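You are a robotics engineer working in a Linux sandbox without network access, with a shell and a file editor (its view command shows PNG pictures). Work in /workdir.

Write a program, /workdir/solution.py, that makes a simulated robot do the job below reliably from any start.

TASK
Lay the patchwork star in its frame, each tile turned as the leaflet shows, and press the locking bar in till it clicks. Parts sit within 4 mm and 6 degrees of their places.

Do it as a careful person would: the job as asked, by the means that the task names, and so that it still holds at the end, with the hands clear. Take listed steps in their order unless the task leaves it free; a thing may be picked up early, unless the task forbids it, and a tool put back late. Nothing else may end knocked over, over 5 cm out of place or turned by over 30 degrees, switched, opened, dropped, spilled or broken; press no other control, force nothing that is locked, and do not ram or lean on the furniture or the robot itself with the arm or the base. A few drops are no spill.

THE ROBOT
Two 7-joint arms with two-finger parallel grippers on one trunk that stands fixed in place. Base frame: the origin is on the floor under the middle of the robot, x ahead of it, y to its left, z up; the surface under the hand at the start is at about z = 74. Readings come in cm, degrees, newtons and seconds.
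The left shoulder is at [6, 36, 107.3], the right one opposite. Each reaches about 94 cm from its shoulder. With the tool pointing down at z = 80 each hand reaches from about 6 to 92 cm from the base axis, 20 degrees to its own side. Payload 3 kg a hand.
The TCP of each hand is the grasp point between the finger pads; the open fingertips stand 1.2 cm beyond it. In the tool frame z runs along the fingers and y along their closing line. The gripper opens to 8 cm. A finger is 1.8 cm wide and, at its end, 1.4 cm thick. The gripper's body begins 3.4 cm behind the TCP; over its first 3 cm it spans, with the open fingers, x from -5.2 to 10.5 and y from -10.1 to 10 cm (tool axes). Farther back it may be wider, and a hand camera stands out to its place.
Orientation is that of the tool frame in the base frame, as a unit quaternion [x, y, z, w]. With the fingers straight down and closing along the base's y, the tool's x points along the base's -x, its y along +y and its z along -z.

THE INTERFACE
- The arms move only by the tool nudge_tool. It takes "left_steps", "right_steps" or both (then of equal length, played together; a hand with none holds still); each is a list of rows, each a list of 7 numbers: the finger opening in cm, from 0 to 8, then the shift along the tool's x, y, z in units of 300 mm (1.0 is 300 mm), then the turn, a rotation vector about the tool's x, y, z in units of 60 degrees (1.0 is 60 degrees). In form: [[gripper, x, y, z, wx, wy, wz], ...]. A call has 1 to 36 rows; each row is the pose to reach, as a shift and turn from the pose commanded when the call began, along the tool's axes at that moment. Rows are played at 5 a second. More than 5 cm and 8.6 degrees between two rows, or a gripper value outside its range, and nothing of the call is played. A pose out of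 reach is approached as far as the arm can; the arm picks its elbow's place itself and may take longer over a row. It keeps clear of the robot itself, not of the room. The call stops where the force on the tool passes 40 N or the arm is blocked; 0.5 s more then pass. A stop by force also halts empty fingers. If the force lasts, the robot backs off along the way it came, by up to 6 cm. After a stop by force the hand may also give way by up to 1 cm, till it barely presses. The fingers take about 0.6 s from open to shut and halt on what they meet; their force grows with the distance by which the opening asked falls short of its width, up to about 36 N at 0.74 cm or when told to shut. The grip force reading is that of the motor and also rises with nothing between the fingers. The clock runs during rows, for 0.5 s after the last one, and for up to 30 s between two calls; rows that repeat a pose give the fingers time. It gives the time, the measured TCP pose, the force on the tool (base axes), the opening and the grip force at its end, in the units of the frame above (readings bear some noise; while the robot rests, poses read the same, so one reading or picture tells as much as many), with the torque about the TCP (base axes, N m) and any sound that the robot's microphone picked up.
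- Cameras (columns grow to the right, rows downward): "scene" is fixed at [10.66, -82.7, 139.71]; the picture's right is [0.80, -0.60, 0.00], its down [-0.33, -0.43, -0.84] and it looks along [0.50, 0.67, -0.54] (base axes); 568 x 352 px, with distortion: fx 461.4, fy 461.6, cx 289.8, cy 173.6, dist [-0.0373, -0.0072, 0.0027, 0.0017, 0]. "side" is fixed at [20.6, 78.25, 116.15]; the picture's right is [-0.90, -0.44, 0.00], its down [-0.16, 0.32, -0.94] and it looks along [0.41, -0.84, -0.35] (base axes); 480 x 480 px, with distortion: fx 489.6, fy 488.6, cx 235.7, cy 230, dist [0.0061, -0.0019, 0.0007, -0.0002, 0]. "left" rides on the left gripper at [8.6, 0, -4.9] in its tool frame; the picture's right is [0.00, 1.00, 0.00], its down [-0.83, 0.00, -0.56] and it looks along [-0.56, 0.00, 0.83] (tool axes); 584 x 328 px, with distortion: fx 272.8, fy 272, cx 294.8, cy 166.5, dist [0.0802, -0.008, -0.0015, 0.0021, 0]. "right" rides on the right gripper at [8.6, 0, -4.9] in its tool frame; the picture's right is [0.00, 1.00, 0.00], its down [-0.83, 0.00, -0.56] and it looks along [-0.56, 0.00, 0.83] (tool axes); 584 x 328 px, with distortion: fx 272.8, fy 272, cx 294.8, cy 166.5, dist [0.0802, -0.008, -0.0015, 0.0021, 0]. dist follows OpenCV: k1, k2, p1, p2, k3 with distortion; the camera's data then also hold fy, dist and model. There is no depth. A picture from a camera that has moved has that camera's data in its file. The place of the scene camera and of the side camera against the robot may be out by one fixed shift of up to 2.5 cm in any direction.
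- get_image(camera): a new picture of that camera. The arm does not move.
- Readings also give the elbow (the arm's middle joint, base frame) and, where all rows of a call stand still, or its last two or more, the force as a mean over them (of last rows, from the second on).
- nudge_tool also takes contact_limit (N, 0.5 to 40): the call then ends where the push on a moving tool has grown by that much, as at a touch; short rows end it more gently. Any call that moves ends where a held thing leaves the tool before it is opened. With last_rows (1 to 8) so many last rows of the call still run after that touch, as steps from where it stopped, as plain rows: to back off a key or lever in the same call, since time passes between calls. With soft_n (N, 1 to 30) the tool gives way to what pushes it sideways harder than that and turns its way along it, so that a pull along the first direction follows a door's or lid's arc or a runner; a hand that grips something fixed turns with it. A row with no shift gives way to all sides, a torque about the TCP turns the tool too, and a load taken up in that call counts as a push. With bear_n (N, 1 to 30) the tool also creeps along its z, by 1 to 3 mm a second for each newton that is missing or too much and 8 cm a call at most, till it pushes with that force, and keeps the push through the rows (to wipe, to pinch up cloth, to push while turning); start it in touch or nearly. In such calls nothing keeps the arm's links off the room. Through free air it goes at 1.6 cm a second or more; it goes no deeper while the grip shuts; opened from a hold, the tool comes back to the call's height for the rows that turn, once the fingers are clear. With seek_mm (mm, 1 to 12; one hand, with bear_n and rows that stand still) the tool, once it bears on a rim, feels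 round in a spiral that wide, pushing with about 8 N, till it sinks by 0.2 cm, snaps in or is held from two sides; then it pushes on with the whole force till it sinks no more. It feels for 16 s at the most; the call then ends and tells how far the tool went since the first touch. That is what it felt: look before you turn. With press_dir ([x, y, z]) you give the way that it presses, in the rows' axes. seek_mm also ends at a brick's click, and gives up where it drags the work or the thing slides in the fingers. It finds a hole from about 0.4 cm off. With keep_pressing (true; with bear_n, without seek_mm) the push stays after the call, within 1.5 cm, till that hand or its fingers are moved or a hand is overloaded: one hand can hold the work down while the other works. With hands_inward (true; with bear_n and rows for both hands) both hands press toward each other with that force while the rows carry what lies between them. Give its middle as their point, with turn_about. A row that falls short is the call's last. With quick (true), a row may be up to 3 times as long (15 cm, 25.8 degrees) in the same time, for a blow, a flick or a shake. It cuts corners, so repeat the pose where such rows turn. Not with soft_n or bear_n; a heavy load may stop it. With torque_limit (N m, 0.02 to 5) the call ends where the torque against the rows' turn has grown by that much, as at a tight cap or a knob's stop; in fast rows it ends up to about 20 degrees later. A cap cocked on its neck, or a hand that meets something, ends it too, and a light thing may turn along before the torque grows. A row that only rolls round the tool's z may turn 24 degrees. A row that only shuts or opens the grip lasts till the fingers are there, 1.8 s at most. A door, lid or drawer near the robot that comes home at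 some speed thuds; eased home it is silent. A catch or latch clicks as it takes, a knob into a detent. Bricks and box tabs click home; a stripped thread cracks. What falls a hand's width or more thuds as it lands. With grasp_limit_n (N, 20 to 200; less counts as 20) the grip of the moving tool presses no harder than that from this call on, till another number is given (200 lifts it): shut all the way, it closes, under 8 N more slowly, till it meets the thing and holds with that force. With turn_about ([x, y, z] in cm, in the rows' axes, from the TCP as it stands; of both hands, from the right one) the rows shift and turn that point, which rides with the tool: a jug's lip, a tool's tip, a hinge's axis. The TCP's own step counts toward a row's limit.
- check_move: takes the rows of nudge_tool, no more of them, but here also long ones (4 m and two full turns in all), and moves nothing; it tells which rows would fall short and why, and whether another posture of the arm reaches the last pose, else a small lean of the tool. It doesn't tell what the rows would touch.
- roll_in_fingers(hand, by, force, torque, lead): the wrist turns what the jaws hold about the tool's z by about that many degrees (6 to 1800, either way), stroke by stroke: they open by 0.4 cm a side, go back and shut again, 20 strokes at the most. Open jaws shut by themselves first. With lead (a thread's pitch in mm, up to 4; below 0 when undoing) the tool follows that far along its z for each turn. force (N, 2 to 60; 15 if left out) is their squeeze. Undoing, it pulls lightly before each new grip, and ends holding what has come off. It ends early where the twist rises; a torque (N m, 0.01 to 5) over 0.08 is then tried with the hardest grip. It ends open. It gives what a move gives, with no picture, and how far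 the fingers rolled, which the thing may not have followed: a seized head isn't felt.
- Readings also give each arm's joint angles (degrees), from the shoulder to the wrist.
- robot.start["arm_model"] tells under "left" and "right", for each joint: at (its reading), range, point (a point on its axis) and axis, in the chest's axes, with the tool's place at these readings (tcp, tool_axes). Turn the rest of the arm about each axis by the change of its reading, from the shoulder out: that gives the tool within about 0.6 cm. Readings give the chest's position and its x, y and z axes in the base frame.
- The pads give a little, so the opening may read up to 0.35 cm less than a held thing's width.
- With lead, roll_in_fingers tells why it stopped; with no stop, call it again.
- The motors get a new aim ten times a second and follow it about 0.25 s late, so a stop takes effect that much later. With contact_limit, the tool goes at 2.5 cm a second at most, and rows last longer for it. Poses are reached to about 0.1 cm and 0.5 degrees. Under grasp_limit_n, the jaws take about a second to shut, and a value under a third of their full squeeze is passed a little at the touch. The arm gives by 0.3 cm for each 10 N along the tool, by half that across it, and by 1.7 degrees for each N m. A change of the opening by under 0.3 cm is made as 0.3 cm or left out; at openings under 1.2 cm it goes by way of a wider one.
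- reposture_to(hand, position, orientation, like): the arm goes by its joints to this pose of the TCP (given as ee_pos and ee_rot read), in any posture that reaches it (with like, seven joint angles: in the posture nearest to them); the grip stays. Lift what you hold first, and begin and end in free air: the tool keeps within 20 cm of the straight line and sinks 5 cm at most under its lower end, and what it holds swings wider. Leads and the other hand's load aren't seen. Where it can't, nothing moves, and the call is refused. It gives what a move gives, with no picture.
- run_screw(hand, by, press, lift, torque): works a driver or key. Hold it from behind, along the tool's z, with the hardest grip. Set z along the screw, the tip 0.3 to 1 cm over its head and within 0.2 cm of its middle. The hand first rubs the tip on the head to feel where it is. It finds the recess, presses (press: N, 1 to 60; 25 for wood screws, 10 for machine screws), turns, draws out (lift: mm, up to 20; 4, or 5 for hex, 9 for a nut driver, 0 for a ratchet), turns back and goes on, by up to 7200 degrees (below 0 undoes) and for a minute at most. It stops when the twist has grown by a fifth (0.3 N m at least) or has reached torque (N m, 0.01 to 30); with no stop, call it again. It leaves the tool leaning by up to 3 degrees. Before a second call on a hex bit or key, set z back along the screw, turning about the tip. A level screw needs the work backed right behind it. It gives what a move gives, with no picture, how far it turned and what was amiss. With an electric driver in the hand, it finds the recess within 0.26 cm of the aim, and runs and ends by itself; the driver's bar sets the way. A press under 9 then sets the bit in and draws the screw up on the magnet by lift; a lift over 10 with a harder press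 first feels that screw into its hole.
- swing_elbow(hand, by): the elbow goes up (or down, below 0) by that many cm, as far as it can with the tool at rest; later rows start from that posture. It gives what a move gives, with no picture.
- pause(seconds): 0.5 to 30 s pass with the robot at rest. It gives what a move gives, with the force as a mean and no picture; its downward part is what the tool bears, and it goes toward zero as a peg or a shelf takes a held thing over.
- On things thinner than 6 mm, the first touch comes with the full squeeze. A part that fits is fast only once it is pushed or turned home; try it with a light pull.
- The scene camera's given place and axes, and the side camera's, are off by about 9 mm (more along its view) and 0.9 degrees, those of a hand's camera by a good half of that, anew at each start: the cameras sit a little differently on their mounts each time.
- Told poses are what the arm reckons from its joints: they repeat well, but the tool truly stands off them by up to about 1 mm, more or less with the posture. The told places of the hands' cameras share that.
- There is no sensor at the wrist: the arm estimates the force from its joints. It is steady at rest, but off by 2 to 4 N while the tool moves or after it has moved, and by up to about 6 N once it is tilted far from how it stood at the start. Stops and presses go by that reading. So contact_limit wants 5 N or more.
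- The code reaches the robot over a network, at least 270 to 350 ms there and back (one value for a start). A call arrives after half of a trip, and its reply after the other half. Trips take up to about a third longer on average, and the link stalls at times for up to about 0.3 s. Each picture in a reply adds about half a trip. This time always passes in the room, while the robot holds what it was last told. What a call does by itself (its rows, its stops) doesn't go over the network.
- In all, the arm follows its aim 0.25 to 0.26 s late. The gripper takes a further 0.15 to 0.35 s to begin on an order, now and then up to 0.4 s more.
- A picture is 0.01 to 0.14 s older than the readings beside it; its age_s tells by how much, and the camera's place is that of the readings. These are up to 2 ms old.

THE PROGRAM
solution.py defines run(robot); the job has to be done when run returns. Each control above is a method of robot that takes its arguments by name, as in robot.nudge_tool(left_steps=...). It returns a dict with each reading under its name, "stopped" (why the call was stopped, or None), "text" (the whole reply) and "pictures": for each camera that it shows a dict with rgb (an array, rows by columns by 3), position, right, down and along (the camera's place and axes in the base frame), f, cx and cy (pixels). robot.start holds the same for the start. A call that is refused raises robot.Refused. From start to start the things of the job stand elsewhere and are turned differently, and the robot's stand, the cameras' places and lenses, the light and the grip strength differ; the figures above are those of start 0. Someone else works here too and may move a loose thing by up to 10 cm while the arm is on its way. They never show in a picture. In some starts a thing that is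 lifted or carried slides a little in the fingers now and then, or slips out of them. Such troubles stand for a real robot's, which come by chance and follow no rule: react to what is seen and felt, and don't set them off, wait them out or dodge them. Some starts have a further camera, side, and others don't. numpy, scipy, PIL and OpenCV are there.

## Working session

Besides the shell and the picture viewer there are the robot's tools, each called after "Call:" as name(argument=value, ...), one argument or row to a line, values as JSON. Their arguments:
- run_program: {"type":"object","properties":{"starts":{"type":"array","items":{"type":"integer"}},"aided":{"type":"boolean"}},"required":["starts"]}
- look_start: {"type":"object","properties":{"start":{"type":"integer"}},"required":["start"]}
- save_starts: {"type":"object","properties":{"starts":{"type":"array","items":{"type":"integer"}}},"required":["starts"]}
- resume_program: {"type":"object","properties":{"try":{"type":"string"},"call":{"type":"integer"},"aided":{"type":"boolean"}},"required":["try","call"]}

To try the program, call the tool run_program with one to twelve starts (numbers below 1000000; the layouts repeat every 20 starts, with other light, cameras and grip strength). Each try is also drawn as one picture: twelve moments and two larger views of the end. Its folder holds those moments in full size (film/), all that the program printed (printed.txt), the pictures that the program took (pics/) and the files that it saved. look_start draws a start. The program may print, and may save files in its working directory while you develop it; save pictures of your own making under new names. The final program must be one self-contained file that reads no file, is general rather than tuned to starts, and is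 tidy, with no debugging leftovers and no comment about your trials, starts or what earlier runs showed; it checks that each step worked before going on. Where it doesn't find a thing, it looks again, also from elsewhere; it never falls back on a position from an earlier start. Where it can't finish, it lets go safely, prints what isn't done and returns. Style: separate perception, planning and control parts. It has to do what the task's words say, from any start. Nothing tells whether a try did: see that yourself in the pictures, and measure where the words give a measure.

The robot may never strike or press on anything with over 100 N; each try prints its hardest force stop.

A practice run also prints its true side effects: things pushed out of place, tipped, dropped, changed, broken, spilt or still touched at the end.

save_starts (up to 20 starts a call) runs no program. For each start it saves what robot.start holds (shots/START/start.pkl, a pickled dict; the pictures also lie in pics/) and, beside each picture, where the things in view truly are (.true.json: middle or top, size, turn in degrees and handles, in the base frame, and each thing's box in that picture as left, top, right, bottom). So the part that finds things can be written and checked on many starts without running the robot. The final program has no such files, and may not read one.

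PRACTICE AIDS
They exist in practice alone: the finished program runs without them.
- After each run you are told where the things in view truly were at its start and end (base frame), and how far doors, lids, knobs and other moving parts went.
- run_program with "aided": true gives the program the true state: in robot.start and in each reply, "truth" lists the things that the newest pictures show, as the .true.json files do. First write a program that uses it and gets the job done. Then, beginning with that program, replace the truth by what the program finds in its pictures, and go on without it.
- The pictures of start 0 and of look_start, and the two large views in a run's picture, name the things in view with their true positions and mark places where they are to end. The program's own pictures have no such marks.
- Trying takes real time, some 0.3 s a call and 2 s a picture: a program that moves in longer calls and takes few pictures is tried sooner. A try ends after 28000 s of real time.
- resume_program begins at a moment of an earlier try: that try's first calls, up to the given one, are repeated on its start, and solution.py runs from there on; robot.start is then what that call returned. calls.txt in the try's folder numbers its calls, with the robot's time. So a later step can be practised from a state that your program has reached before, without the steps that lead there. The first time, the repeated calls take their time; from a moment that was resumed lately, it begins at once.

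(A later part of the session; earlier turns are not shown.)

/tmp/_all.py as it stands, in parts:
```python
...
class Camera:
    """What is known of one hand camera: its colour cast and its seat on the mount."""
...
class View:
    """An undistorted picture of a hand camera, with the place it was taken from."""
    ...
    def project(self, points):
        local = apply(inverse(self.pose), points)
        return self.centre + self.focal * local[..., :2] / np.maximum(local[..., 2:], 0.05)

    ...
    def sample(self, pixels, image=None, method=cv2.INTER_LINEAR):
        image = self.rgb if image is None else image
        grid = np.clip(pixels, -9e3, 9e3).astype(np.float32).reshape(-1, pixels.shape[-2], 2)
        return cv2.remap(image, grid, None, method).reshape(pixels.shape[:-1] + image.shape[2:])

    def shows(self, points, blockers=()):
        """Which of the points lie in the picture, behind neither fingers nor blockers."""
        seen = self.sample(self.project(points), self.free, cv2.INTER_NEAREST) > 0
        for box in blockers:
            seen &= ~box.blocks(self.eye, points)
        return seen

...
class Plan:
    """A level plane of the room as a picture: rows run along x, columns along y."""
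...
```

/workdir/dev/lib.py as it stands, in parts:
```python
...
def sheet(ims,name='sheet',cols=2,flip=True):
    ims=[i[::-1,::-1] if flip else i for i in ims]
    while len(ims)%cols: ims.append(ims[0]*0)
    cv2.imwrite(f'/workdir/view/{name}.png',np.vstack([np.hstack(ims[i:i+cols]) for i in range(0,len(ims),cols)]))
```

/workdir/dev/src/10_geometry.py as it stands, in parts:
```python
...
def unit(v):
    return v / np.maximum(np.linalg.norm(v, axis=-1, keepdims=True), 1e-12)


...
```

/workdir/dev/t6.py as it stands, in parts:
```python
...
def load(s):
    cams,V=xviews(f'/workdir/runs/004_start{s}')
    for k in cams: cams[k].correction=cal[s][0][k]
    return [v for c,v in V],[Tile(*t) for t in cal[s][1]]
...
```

Call:
run_program(
  starts=[10,11,12,13,14,15,16,17,18,19],
)

```text
start 10: the program ran to its end; ended at 84 s after 51 calls; force stops 0; side effects: none; picture: runs/007_start10/film.png
truly, at the start (base frame, cm): plain tile middle [44.8, -12.8, 74.9], turned 7.0 degrees; star point tile middle [77.9, 24.8, 75.8], turned -125.0 degrees; star point tile middle [77.1, -35.5, 75.9], turned -65.0 degrees; plain tile middle [51.6, 14.3, 75.9], turned 155.0 degrees; star point tile middle [68.9, 13.4, 75.9], turned 108.0 degrees; pinwheel tile middle [45.1, 0.9, 75.5], turned -123.0 degrees; pinwheel tile middle [64.2, 32.8, 75.9], turned 127.0 degrees; star point tile middle [70.9, -20.9, 75.9], turned -4.0 degrees; star point tile middle [70.6, 21.2, 75.9], turned -4.0 degrees; pinwheel tile middle [72.1, 39.3, 75.8], turned 156.0 degrees; pinwheel tile middle [62.1, -37.0, 75.9], turned -176.0 degrees; star point tile middle [59.5, -25.7, 75.9], turned -20.0 degrees; plain tile middle [70.3, -38.4, 75.9], turned -96.0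 degrees; star point tile middle [60.3, 14.3, 75.9], turned -10.0 degrees; star point tile middle [77.9, -44.2, 75.7], turned 179.0 degrees; plain tile middle [45.0, -6.3, 75.4], turned -100.0 degrees
truly, at the end (base frame, cm): plain tile middle [44.8, -12.8, 74.9], turned 7.0 degrees; star point tile middle [77.9, 24.8, 75.8], turned -125.0 degrees; star point tile middle [77.1, -35.5, 75.9], turned -65.0 degrees; plain tile middle [51.6, 14.3, 75.9], turned 155.0 degrees; star point tile middle [68.9, 13.4, 75.9], turned 108.0 degrees; pinwheel tile middle [45.1, 0.9, 75.5], turned -123.0 degrees; pinwheel tile middle [64.2, 32.8, 75.9], turned 127.0 degrees; star point tile middle [70.9, -20.9, 75.9], turned -4.0 degrees; star point tile middle [70.6, 21.2, 75.9], turned -4.0 degrees; pinwheel tile middle [72.1, 39.3, 75.8], turned 156.0 degrees; pinwheel tile middle [62.1, -37.0, 75.9], turned -176.0 degrees; star point tile middle [59.5, -25.7, 75.9], turned -20.0 degrees; plain tile middle [70.3, -38.4, 75.9], turned -96.0 degrees; star point tile middle [60.3, 14.3, 75.9], turned -10.0 degrees; star point tile middle [77.9, -44.2, 75.7], turned 179.0 degrees; plain tile middle [45.0, -6.3, 75.4], turned -100.0 degrees

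start 11: the program ran to its end; ended at 85 s after 51 calls; force stops 0; side effects: none; picture: runs/007_start11/film.png
truly, at the start (base frame, cm): plain tile middle [63.8, 30.6, 75.9], turned -73.0 degrees; star point tile middle [84.9, 41.8, 75.9], turned 81.0 degrees; star point tile middle [84.7, -32.3, 75.9], turned -121.0 degrees; plain tile middle [55.1, 20.2, 75.5], turned -40.0 degrees; star point tile middle [70.8, 22.4, 75.9], turned 78.0 degrees; pinwheel tile middle [55.1, -16.6, 75.4], turned 78.0 degrees; pinwheel tile middle [77.7, 34.4, 75.9], turned 71.0 degrees; star point tile middle [82.5, -17.8, 75.9], turned -92.0 degrees; star point tile middle [81.7, 22.7, 75.9], turned -84.0 degrees; pinwheel tile middle [89.0, 34.8, 75.5], turned 67.0 degrees; pinwheel tile middle [76.0, -32.8, 75.9], turned -32.0 degrees; star point tile middle [72.2, -15.9, 75.9], turned 175.0 degrees; plain tile middle [84.8, -24.6, 75.9], turned 111.0 degrees; star point tile middle [72.1, 41.0, 75.9], turned 95.0 degrees; star point tile middle [72.4, -23.9, 75.9], turned 3.0 degrees; plain tile middle [60.5, -34.4, 75.9], turned 66.0 degrees
truly, at the end (base frame, cm): plain tile middle [63.8, 30.6, 75.9], turned -73.0 degrees; star point tile middle [84.9, 41.8, 75.9], turned 81.0 degrees; star point tile middle [84.7, -32.3, 75.9], turned -121.0 degrees; plain tile middle [55.1, 20.2, 75.5], turned -40.0 degrees; star point tile middle [70.8, 22.4, 75.9], turned 78.0 degrees; pinwheel tile middle [55.1, -16.6, 75.4], turned 78.0 degrees; pinwheel tile middle [77.7, 34.4, 75.9], turned 71.0 degrees; star point tile middle [82.5, -17.8, 75.9], turned -92.0 degrees; star point tile middle [81.7, 22.7, 75.9], turned -84.0 degrees; pinwheel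 tile middle [89.0, 34.8, 75.5], turned 67.0 degrees; pinwheel tile middle [76.0, -32.8, 75.9], turned -32.0 degrees; star point tile middle [72.2, -15.9, 75.9], turned 175.0 degrees; plain tile middle [84.8, -24.6, 75.9], turned 111.0 degrees; star point tile middle [72.1, 41.0, 75.9], turned 95.0 degrees; star point tile middle [72.4, -23.9, 75.9], turned 3.0 degrees; plain tile middle [60.5, -34.4, 75.9], turned 66.0 degrees

start 12: the program ran to its end; ended at 80 s after 51 calls; force stops 0; side effects: none; picture: runs/007_start12/film.png
truly, at the start (base frame, cm): plain tile middle [52.7, -15.2, 75.9], turned 0.0 degrees; star point tile middle [73.5, 7.1, 75.9], turned -87.0 degrees; star point tile middle [78.7, -43.9, 75.9], turned 151.0 degrees; plain tile middle [50.8, -4.9, 75.5], turned 10.0 degrees; star point tile middle [67.0, 16.1, 75.9], turned 3.0 degrees; pinwheel tile middle [59.8, -25.0, 75.9], turned 34.0 degrees; pinwheel tile middle [68.8, 30.4, 75.9], turned 147.0 degrees; star point tile middle [77.9, -25.3, 75.9], turned -36.0 degrees; star point tile middle [83.8, 18.6, 75.6], turned 142.0 degrees; pinwheel tile middle [74.4, 16.9, 75.9], turned -116.0 degrees; pinwheel tile middle [67.1, -42.0, 75.9], turned -176.0 degrees; star point tile middle [67.2, -25.9, 75.9], turned 175.0 degrees; plain tile middle [75.9, -33.8, 75.9], turned -178.0 degrees; star point tile middle [84.6, 26.3, 75.5], turned -46.0 degrees; star point tile middle [67.4, -33.9, 75.9], turned 3.0 degrees; plain tile middle [58.0, -40.8, 75.9], turned 160.0 degrees
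truly, at the end (base frame, cm): plain tile middle [52.7, -15.2, 75.9], turned 0.0 degrees; star point tile middle [73.5, 7.1, 75.9], turned -87.0 degrees; star point tile middle [78.7, -43.9, 75.9], turned 151.0 degrees; plain tile middle [50.8, -4.9, 75.5], turned 10.0 degrees; star point tile middle [67.0, 16.1, 75.9], turned 3.0 degrees; pinwheel tile middle [59.8, -25.0, 75.9], turned 34.0 degrees; pinwheel tile middle [68.8, 30.4, 75.9], turned 147.0 degrees; star point tile middle [77.9, -25.3, 75.9], turned -36.0 degrees; star point tile middle [83.8, 18.6, 75.6], turned 142.0 degrees; pinwheel tile middle [74.4, 16.9, 75.9], turned -116.0 degrees; pinwheel tile middle [67.1, -42.0, 75.9], turned -176.0 degrees; star point tile middle [67.2, -25.9, 75.9], turned 175.0 degrees; plain tile middle [75.9, -33.8, 75.9], turned -178.0 degrees; star point tile middle [84.6, 26.3, 75.5], turned -46.0 degrees; star point tile middle [67.4, -33.9, 75.9], turned 3.0 degrees; plain tile middle [58.0, -40.8, 75.9], turned 160.0 degrees

start 13: the program ran to its end; ended at 79 s after 51 calls; force stops 0; side effects: none; picture: runs/007_start13/film.png
truly, at the start (base frame, cm): plain tile middle [57.0, 31.9, 75.9], turned -166.0 degrees; star point tile middle [64.5, 13.4, 75.9], turned -65.0 degrees; star point tile middle [75.7, -36.7, 75.9], turned -94.0 degrees; plain tile middle [49.7, 13.8, 75.4], turned 129.0 degrees; star point tile middle [67.0, 21.1, 75.9], turned 3.0 degrees; pinwheel tile middle [60.3, -31.8, 75.9], turned -47.0 degrees; pinwheel tile middle [83.6, 35.5, 75.6], turned -111.0 degrees; star point tile middle [75.9, -20.9, 75.9], turned -4.0 degrees; star point tile middle [77.6, 23.1, 75.9], turned 9.0 degrees; pinwheel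 tile middle [75.6, 13.1, 75.9], turned -176.0 degrees; pinwheel tile middle [66.0, -47.8, 75.7], turned -162.0 degrees; star point tile middle [68.4, -19.0, 75.9], turned -95.0 degrees; plain tile middle [81.9, -29.5, 75.9], turned 152.0 degrees; star point tile middle [67.0, 30.2, 75.9], turned -36.0 degrees; star point tile middle [69.3, -27.2, 75.9], turned 39.0 degrees; plain tile middle [49.5, -18.5, 74.9], turned -173.0 degrees
truly, at the end (base frame, cm): plain tile middle [57.0, 31.9, 75.9], turned -166.0 degrees; star point tile middle [64.5, 13.4, 75.9], turned -65.0 degrees; star point tile middle [75.7, -36.7, 75.9], turned -94.0 degrees; plain tile middle [49.7, 13.8, 75.4], turned 129.0 degrees; star point tile middle [67.0, 21.1, 75.9], turned 3.0 degrees; pinwheel tile middle [60.3, -31.8, 75.9], turned -47.0 degrees; pinwheel tile middle [83.6, 35.5, 75.6], turned -111.0 degrees; star point tile middle [75.9, -20.9, 75.9], turned -4.0 degrees; star point tile middle [77.6, 23.1, 75.9], turned 9.0 degrees; pinwheel tile middle [75.6, 13.1, 75.9], turned -176.0 degrees; pinwheel tile middle [66.0, -47.8, 75.7], turned -162.0 degrees; star point tile middle [68.4, -19.0, 75.9], turned -95.0 degrees; plain tile middle [81.9, -29.5, 75.9], turned 152.0 degrees; star point tile middle [67.0, 30.2, 75.9], turned -36.0 degrees; star point tile middle [69.3, -27.2, 75.9], turned 39.0 degrees; plain tile middle [49.5, -18.5, 74.9], turned -173.0 degrees

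start 14: the program ran to its end; ended at 80 s after 51 calls; force stops 0; side effects: none; picture: runs/007_start14/film.png
truly, at the start (base frame, cm): plain tile middle [45.8, 23.9, 75.5], turned -175.0 degrees; star point tile middle [57.9, 29.0, 75.9], turned -15.0 degrees; star point tile middle [78.4, -37.4, 75.6], turned 172.0 degrees; plain tile middle [46.4, -1.5, 75.6], turned 108.0 degrees; star point tile middle [66.3, 17.6, 75.9], turned 171.0 degrees; pinwheel tile middle [50.5, -28.3, 75.9], turned 156.0 degrees; pinwheel tile middle [66.7, 37.1, 75.9], turned 12.0 degrees; star point tile middle [72.7, -18.7, 75.9], turned -23.0 degrees; star point tile middle [74.7, 20.7, 75.9], turned 9.0 degrees; pinwheel tile middle [59.2, 37.0, 75.9], turned -16.0 degrees; pinwheel tile middle [69.1, -27.2, 75.9], turned 92.0 degrees; star point tile middle [61.4, -20.1, 75.9], turned -167.0 degrees; plain tile middle [69.2, -37.0, 75.9], turned 128.0 degrees; star point tile middle [74.2, 29.1, 75.9], turned -107.0 degrees; star point tile middle [75.5, -29.2, 75.9], turned 3.0 degrees; plain tile middle [51.8, -19.7, 75.9], turned 55.0 degrees
truly, at the end (base frame, cm): plain tile middle [45.8, 23.9, 75.5], turned -175.0 degrees; star point tile middle [57.9, 29.0, 75.9], turned -15.0 degrees; star point tile middle [78.4, -37.4, 75.6], turned 172.0 degrees; plain tile middle [46.4, -1.5, 75.6], turned 108.0 degrees; star point tile middle [66.3, 17.6, 75.9], turned 171.0 degrees; pinwheel tile middle [50.5, -28.3, 75.9], turned 156.0 degrees; pinwheel tile middle [66.7, 37.1, 75.9], turned 12.0 degrees; star point tile middle [72.7, -18.7, 75.9], turned -23.0 degrees; star point tile middle [74.7, 20.7, 75.9], turned 9.0 degrees; pinwheel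 tile middle [59.2, 37.0, 75.9], turned -16.0 degrees; pinwheel tile middle [69.1, -27.2, 75.9], turned 92.0 degrees; star point tile middle [61.4, -20.1, 75.9], turned -167.0 degrees; plain tile middle [69.2, -37.0, 75.9], turned 128.0 degrees; star point tile middle [74.2, 29.1, 75.9], turned -107.0 degrees; star point tile middle [75.5, -29.2, 75.9], turned 3.0 degrees; plain tile middle [51.8, -19.7, 75.9], turned 55.0 degrees

start 15: the program ran to its end; ended at 83 s after 51 calls; force stops 0; side effects: none; picture: runs/007_start15/film.png
truly, at the start (base frame, cm): plain tile middle [45.0, -13.5, 75.5], turned 127.0 degrees; star point tile middle [72.7, 11.3, 75.9], turned -92.0 degrees; star point tile middle [78.3, -44.3, 75.6], turned 82.0 degrees; plain tile middle [56.3, 18.7, 75.9], turned -132.0 degrees; star point tile middle [71.3, 18.0, 75.9], turned -78.0 degrees; pinwheel tile middle [47.6, -25.0, 75.9], turned 4.0 degrees; pinwheel tile middle [78.7, 19.9, 75.5], turned 172.0 degrees; star point tile middle [72.7, -29.2, 75.9], turned -18.0 degrees; star point tile middle [66.0, 31.5, 75.9], turned 40.0 degrees; pinwheel tile middle [63.7, 14.9, 75.9], turned -81.0 degrees; pinwheel tile middle [59.9, -40.9, 75.9], turned 85.0 degrees; star point tile middle [62.2, -25.9, 75.9], turned 175.0 degrees; plain tile middle [75.2, -51.4, 75.9], turned 93.0 degrees; star point tile middle [77.1, 28.3, 75.9], turned -115.0 degrees; star point tile middle [62.4, -33.9, 75.9], turned 3.0 degrees; plain tile middle [46.8, -34.0, 75.8], turned 37.0 degrees
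truly, at the end (base frame, cm): plain tile middle [45.0, -13.5, 75.5], turned 127.0 degrees; star point tile middle [72.7, 11.3, 75.9], turned -92.0 degrees; star point tile middle [78.3, -44.3, 75.6], turned 82.0 degrees; plain tile middle [56.3, 18.7, 75.9], turned -132.0 degrees; star point tile middle [71.3, 18.0, 75.9], turned -78.0 degrees; pinwheel tile middle [47.6, -25.0, 75.9], turned 4.0 degrees; pinwheel tile middle [78.7, 19.9, 75.5], turned 172.0 degrees; star point tile middle [72.7, -29.2, 75.9], turned -18.0 degrees; star point tile middle [66.0, 31.5, 75.9], turned 40.0 degrees; pinwheel tile middle [63.7, 14.9, 75.9], turned -81.0 degrees; pinwheel tile middle [59.9, -40.9, 75.9], turned 85.0 degrees; star point tile middle [62.2, -25.9, 75.9], turned 175.0 degrees; plain tile middle [75.2, -51.4, 75.9], turned 93.0 degrees; star point tile middle [77.1, 28.3, 75.9], turned -115.0 degrees; star point tile middle [62.4, -33.9, 75.9], turned 3.0 degrees; plain tile middle [46.8, -34.0, 75.8], turned 37.0 degrees

start 16: the program ran to its end; ended at 83 s after 51 calls; force stops 0; side effects: none; picture: runs/007_start16/film.png
truly, at the start (base frame, cm): plain tile middle [56.3, -8.7, 75.6], turned -18.0 degrees; star point tile middle [73.4, 18.9, 75.9], turned 51.0 degrees; star point tile middle [75.6, -41.5, 75.9], turned -38.0 degrees; plain tile middle [56.0, 6.8, 75.6], turned 139.0 degrees; star point tile middle [81.2, 18.0, 75.9], turned -147.0 degrees; pinwheel tile middle [64.4, -34.4, 75.9], turned -164.0 degrees; pinwheel tile middle [77.0, 43.1, 75.9], turned -60.0 degrees; star point tile middle [80.9, -15.9, 75.9], turned -4.0 degrees; star point tile middle [80.6, 26.2, 75.9], turned -4.0 degrees; pinwheel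 tile middle [86.5, 42.2, 75.9], turned -111.0 degrees; pinwheel tile middle [72.1, -32.0, 75.9], turned -176.0 degrees; star point tile middle [72.2, -15.9, 75.9], turned 175.0 degrees; plain tile middle [79.2, -26.4, 75.9], turned -129.0 degrees; star point tile middle [77.6, 35.1, 75.9], turned 27.0 degrees; star point tile middle [72.4, -23.9, 75.9], turned 3.0 degrees; plain tile middle [58.7, 16.7, 75.9], turned -22.0 degrees
truly, at the end (base frame, cm): plain tile middle [56.3, -8.7, 75.6], turned -18.0 degrees; star point tile middle [73.4, 18.9, 75.9], turned 51.0 degrees; star point tile middle [75.6, -41.5, 75.9], turned -38.0 degrees; plain tile middle [56.0, 6.8, 75.6], turned 139.0 degrees; star point tile middle [81.2, 18.0, 75.9], turned -147.0 degrees; pinwheel tile middle [64.4, -34.4, 75.9], turned -164.0 degrees; pinwheel tile middle [77.0, 43.1, 75.9], turned -60.0 degrees; star point tile middle [80.9, -15.9, 75.9], turned -4.0 degrees; star point tile middle [80.6, 26.2, 75.9], turned -4.0 degrees; pinwheel tile middle [86.5, 42.2, 75.9], turned -111.0 degrees; pinwheel tile middle [72.1, -32.0, 75.9], turned -176.0 degrees; star point tile middle [72.2, -15.9, 75.9], turned 175.0 degrees; plain tile middle [79.2, -26.4, 75.9], turned -129.0 degrees; star point tile middle [77.6, 35.1, 75.9], turned 27.0 degrees; star point tile middle [72.4, -23.9, 75.9], turned 3.0 degrees; plain tile middle [58.7, 16.7, 75.9], turned -22.0 degrees

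start 17: the program ran to its end; ended at 83 s after 51 calls; force stops 0; side effects: none; picture: runs/007_start17/film.png
truly, at the start (base frame, cm): plain tile middle [47.0, 10.4, 75.8], turned 159.0 degrees; star point tile middle [79.9, 32.3, 75.4], turned 159.0 degrees; star point tile middle [78.4, -39.3, 75.6], turned 90.0 degrees; plain tile middle [51.8, 18.4, 75.9], turned 23.0 degrees; star point tile middle [60.8, 35.7, 75.9], turned -123.0 degrees; pinwheel tile middle [52.3, -31.0, 75.9], turned 59.0 degrees; pinwheel tile middle [78.5, 22.8, 75.6], turned -142.0 degrees; star point tile middle [72.1, -22.1, 75.9], turned -26.0 degrees; star point tile middle [63.5, 13.2, 75.9], turned -7.0 degrees; pinwheel tile middle [60.1, 20.7, 75.9], turned -96.0 degrees; pinwheel tile middle [62.1, -37.0, 75.9], turned -176.0 degrees; star point tile middle [62.9, -18.8, 75.9], turned 57.0 degrees; plain tile middle [70.8, -39.3, 75.9], turned -171.0 degrees; star point tile middle [72.0, 37.6, 75.9], turned -108.0 degrees; star point tile middle [62.4, -28.9, 75.9], turned 3.0 degrees; plain tile middle [51.2, -39.1, 75.9], turned 60.0 degrees
truly, at the end (base frame, cm): plain tile middle [47.0, 10.4, 75.8], turned 159.0 degrees; star point tile middle [79.9, 32.3, 75.4], turned 159.0 degrees; star point tile middle [78.4, -39.3, 75.6], turned 90.0 degrees; plain tile middle [51.8, 18.4, 75.9], turned 23.0 degrees; star point tile middle [60.8, 35.7, 75.9], turned -123.0 degrees; pinwheel tile middle [52.3, -31.0, 75.9], turned 59.0 degrees; pinwheel tile middle [78.5, 22.8, 75.6], turned -142.0 degrees; star point tile middle [72.1, -22.1, 75.9], turned -26.0 degrees; star point tile middle [63.5, 13.2, 75.9], turned -7.0 degrees; pinwheel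 tile middle [60.1, 20.7, 75.9], turned -96.0 degrees; pinwheel tile middle [62.1, -37.0, 75.9], turned -176.0 degrees; star point tile middle [62.9, -18.8, 75.9], turned 57.0 degrees; plain tile middle [70.8, -39.3, 75.9], turned -171.0 degrees; star point tile middle [72.0, 37.6, 75.9], turned -108.0 degrees; star point tile middle [62.4, -28.9, 75.9], turned 3.0 degrees; plain tile middle [51.2, -39.1, 75.9], turned 60.0 degrees

start 18: the program ran to its end; ended at 88 s after 51 calls; force stops 0; side effects: none; picture: runs/007_start18/film.png
truly, at the start (base frame, cm): plain tile middle [54.6, 36.1, 75.9], turned 110.0 degrees; star point tile middle [74.4, 41.1, 75.9], turned 140.0 degrees; star point tile middle [71.4, -23.2, 75.9], turned -89.0 degrees; plain tile middle [46.4, 31.1, 75.7], turned -17.0 degrees; star point tile middle [66.8, 43.5, 75.9], turned 72.0 degrees; pinwheel tile middle [55.4, -24.4, 75.9], turned -124.0 degrees; pinwheel tile middle [58.6, 43.0, 75.9], turned -95.0 degrees; star point tile middle [70.9, -15.9, 75.9], turned -4.0 degrees; star point tile middle [58.2, 18.9, 75.9], turned 152.0 degrees; pinwheel tile middle [78.8, 32.8, 75.5], turned 22.0 degrees; pinwheel tile middle [78.3, -32.0, 75.6], turned -178.0 degrees; star point tile middle [62.2, -15.9, 75.9], turned 175.0 degrees; plain tile middle [65.1, -23.7, 75.9], turned 90.0 degrees; star point tile middle [66.5, 20.8, 75.9], turned 98.0 degrees; star point tile middle [61.1, -33.8, 75.9], turned 12.0 degrees; plain tile middle [46.0, -26.6, 75.6], turned 66.0 degrees
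truly, at the end (base frame, cm): plain tile middle [54.6, 36.1, 75.9], turned 110.0 degrees; star point tile middle [74.4, 41.1, 75.9], turned 140.0 degrees; star point tile middle [71.4, -23.2, 75.9], turned -89.0 degrees; plain tile middle [46.4, 31.1, 75.7], turned -17.0 degrees; star point tile middle [66.8, 43.5, 75.9], turned 72.0 degrees; pinwheel tile middle [55.4, -24.4, 75.9], turned -124.0 degrees; pinwheel tile middle [58.6, 43.0, 75.9], turned -95.0 degrees; star point tile middle [70.9, -15.9, 75.9], turned -4.0 degrees; star point tile middle [58.2, 18.9, 75.9], turned 152.0 degrees; pinwheel tile middle [78.8, 32.8, 75.5], turned 22.0 degrees; pinwheel tile middle [78.3, -32.0, 75.6], turned -178.0 degrees; star point tile middle [62.2, -15.9, 75.9], turned 175.0 degrees; plain tile middle [65.1, -23.7, 75.9], turned 90.0 degrees; star point tile middle [66.5, 20.8, 75.9], turned 98.0 degrees; star point tile middle [61.1, -33.8, 75.9], turned 12.0 degrees; plain tile middle [46.0, -26.6, 75.6], turned 66.0 degrees

start 19: the program ran to its end; ended at 82 s after 51 calls; force stops 0; side effects: none; picture: runs/007_start19/film.png
truly, at the start (base frame, cm): plain tile middle [43.9, 24.3, 74.9], turned 147.0 degrees; star point tile middle [60.5, 17.2, 75.9], turned 178.0 degrees; star point tile middle [76.4, -33.1, 75.9], turned -84.0 degrees; plain tile middle [52.8, 34.3, 75.9], turned -30.0 degrees; star point tile middle [62.0, 26.1, 75.9], turned 3.0 degrees; pinwheel tile middle [52.4, -38.4, 75.9], turned -113.0 degrees; pinwheel tile middle [69.9, 17.3, 75.9], turned -87.0 degrees; star point tile middle [70.9, -15.9, 75.9], turned -4.0 degrees; star point tile middle [79.3, 31.2, 75.4], turned -99.0 degrees; pinwheel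 tile middle [68.6, 23.3, 75.9], turned 84.0 degrees; pinwheel tile middle [62.1, -32.0, 75.9], turned -176.0 degrees; star point tile middle [62.2, -15.9, 75.9], turned 175.0 degrees; plain tile middle [70.9, -23.8, 75.9], turned -178.0 degrees; star point tile middle [71.2, 32.2, 75.9], turned -61.0 degrees; star point tile middle [60.1, -24.5, 75.9], turned 69.0 degrees; plain tile middle [49.9, -16.3, 75.9], turned 174.0 degrees
truly, at the end (base frame, cm): plain tile middle [43.9, 24.3, 74.9], turned 147.0 degrees; star point tile middle [60.5, 17.2, 75.9], turned 178.0 degrees; star point tile middle [76.4, -33.1, 75.9], turned -84.0 degrees; plain tile middle [52.8, 34.3, 75.9], turned -30.0 degrees; star point tile middle [62.0, 26.1, 75.9], turned 3.0 degrees; pinwheel tile middle [52.4, -38.4, 75.9], turned -113.0 degrees; pinwheel tile middle [69.9, 17.3, 75.9], turned -87.0 degrees; star point tile middle [70.9, -15.9, 75.9], turned -4.0 degrees; star point tile middle [79.3, 31.2, 75.4], turned -99.0 degrees; pinwheel tile middle [68.6, 23.3, 75.9], turned 84.0 degrees; pinwheel tile middle [62.1, -32.0, 75.9], turned -176.0 degrees; star point tile middle [62.2, -15.9, 75.9], turned 175.0 degrees; plain tile middle [70.9, -23.8, 75.9], turned -178.0 degrees; star point tile middle [71.2, 32.2, 75.9], turned -61.0 degrees; star point tile middle [60.1, -24.5, 75.9], turned 69.0 degrees; plain tile middle [49.9, -16.3, 75.9], turned 174.0 degrees
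```

```bash
cd /workdir && cat >> dev/lib.py <<'EOF'
def stream(run):
    out=[]
    with open(run+'/pics.pk','rb') as f:
        while True:
            try: out.append(pickle.load(f))
            except EOFError: return out
def views(run,corrected=True,only=None):
    cams={'left':Camera(),'right':Camera()}; S=stream(run)
    if corrected:
        for c,p,g,k in S: cams[c].correction=k
    V=[]
    for i,(c,p,g,k) in enumerate(S):
        V.append(View(p,cams[c],g) if only is None or i in only or i<18 else None)
    return cams,V
def survey(s): return views(f'/workdir/runs/{6+s//10:03d}_start{s}',False)
EOF
cut -c1-170 runs/006_start2/log.txt | head -48; grep -c False runs/00[67]*/log.txt | tr '\n' ' '
cat > dev/t7.py <<'EOF'
from lib import *
ims=[]
for s in range(20):
    cams,V=survey(s); S=[V[i] for i in(0,1,2,3,9,10,11,12)]
    P=Plan((35,105),(-80,60),75,0.33); tot=np.zeros(P.points.shape); n=np.zeros(P.points.shape[:2])
    for v in S:
        w=v.shows(P.points)*np.clip(unit(v.eye-P.points)[...,2],0,1)**12; tot+=w[...,None]*v.sample(v.project(P.points)); n+=w
    im=np.clip(tot/np.maximum(n,1e-9)[...,None],0,255).astype(np.uint8)[::-1,::-1,::-1].copy()
    cv2.putText(im,str(s),(3,15),0,.6,(255,255,255),2); ims.append(im)
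sheet(ims,cols=4,flip=False)
EOF
cd dev && python3 t7.py
```

```text
  #1 2s r (45.00 -45.00 104.00 y0 t0) e [-0.02 -0.01 -0.05] 0.0 F [ 0.4  1.7 -0.5] gap 8.00/8.0 q7 -10/13  
  #2 4s l (52.00 14.00 104.00 y0 t5) e [-0.06  0.    0.03] 0.3 F [ 1.9  1.3 -0.5] gap 8.00/8.0 q7 24/26  
  #3 pic 0 left
  #4 6s l (70.00 16.00 104.00 y0 t15) e [ 0.05  0.02 -0.07] 0.3 F [ 0.1  1.2 -2.3] gap 8.00/8.0 q7 17/17  
  #5 pic 1 left
  #6 9s l (70.00 42.00 104.00 y0 t15) e [0.02 0.05 0.01] 0.3 F [ 1.   1.2 -1.5] gap 8.00/8.0 q7 -5/-6  
  #7 pic 2 left
  #8 12s l (52.00 40.00 104.00 y-0 t15) e [-0.03  0.05  0.04] 0.3 F [ 0.8  1.  -0.9] gap 8.00/8.0 q7 -4/-5  
  #9 pic 3 left
True True
  #11 15s l (53.21 23.76 89.38 y-15 t20) e [0.02 0.03 0.03] 0.2 F [0.9 1.4 0. ] gap 8.00/8.0 q7 2/-0  
  #12 pic 4 left
True True
  #14 20s l (60.41 23.58 88.32 y75 t12) e [0.01 0.   0.02] 0.2 F [0.  1.8 0.6] gap 8.00/8.0 q7 71/84  
  #15 pic 5 left
True True
  #17 24s l (61.58 21.59 88.32 y-15 t12) e [0.01 0.06 0.03] 0.1 F [ 0.4  2.1 -0.4] gap 8.00/8.0 q7 2/-0  
  #18 pic 6 left
True True
  #20 29s l (59.44 19.84 88.22 y-105 t15) e [-0.    0.06  0.02] 0.1 F [-0.3  1.8 -0.6] gap 8.00/8.0 q7 -62/-83  
  #21 pic 7 left
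True True
  #23 33s l (57.13 22.23 89.96 y175 t20) e [-0.02  0.   -0.03] 0.2 F [ 0.2  1.  -0.3] gap 8.00/8.0 q7 -139/-167  
  #24 pic 8 left
  #26 40s l (45.00 45.00 104.00 y0 t0) e [-0.01  0.    0.02] 0.3 F [-0.2  1.1 -1.7] gap 8.00/8.0 q7 -26/-13  
  #27 44s r (52.00 -14.00 104.00 y0 t5) e [-0.03  0.05  0.  ] 0.2 F [ 0.9 -0.9 -1.9] gap 8.00/8.0 q7 23/-25  
  #28 pic 9 right
  #29 46s r (70.00 -16.00 104.00 y0 t15) e [ 0.04 -0.03 -0.06] 0.4 F [ 0.4 -0.3 -1.9] gap 8.00/8.0 q7 18/-18  
  #30 pic 10 right
  #31 49s r (70.00 -42.00 104.00 y0 t15) e [-0.03 -0.01 -0.02] 0.1 F [-0.1  1.1 -1.9] gap 8.00/8.0 q7 -4/5  
  #32 pic 11 right
  #33 52s r (52.00 -40.00 104.00 y0 t15) e [-0.06  0.01 -0.05] 0.1 F [ 1.2  0.2 -2.5] gap 8.00/8.0 q7 -4/5  
  #34 pic 12 right
True True
  #36 55s r (53.21 -23.76 89.38 y15 t20) e [ 0.02 -0.01  0.  ] 0.2 F [ 0.5 -0.1 -0.3] gap 8.00/8.0 q7 6/-0  
  #37 pic 13 right
True True
  #39 60s r (60.41 -23.58 88.32 y-75 t12) e [ 0.01  0.03 -0.03] 0.2 F [-0.1 -0.1 -1.1] gap 8.00/8.0 q7 72/-84  
  #40 pic 14 right
True True
  #42 64s r (61.58 -21.59 88.32 y15 t12) e [-0.04 -0.01 -0.04] 0.2 F [ 0.1 -1.4 -1.5] gap 8.00/8.0 q7 4/-0  
  #43 pic 15 right
True True
  #45 69s r (59.44 -19.84 88.22 y105 t15) e [-0.02 -0.03 -0.04] 0.2 F [-0.8  0.1 -0.3] gap 8.00/8.0 q7 -61/83  
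  #46 pic 16 right
True True
  #48 73s r (57.13 -22.23 89.96 y-175 t20) e [-0.04  0.03 -0.03] 0.2 F [ 0.2  0.1 -0.3] gap 8.00/8.0 q7 -137/167  
  #49 pic 17 right
runs/006_start0/log.txt:0 runs/006_start1/log.txt:0 runs/006_start2/log.txt:0 runs/006_start3/log.txt:0 runs/006_start4/log.txt:0 runs/006_start5/log.txt:0 runs/006_start6/log.txt:0 runs/006_start7/log.txt:0 runs/006_start8/log.txt:0 runs/006_start9/log.txt:0 runs/007_start10/log.txt:0 runs/007_start11/log.txt:0 runs/007_start12/log.txt:0 runs/007_start13/log.txt:0 runs/007_start14/log.txt:0 runs/007_start15/log.txt:0 runs/007_start16/log.txt:0 runs/007_start17/log.txt:0 runs/007_start18/log.txt:0 runs/007_start19/log.txt:0 
```

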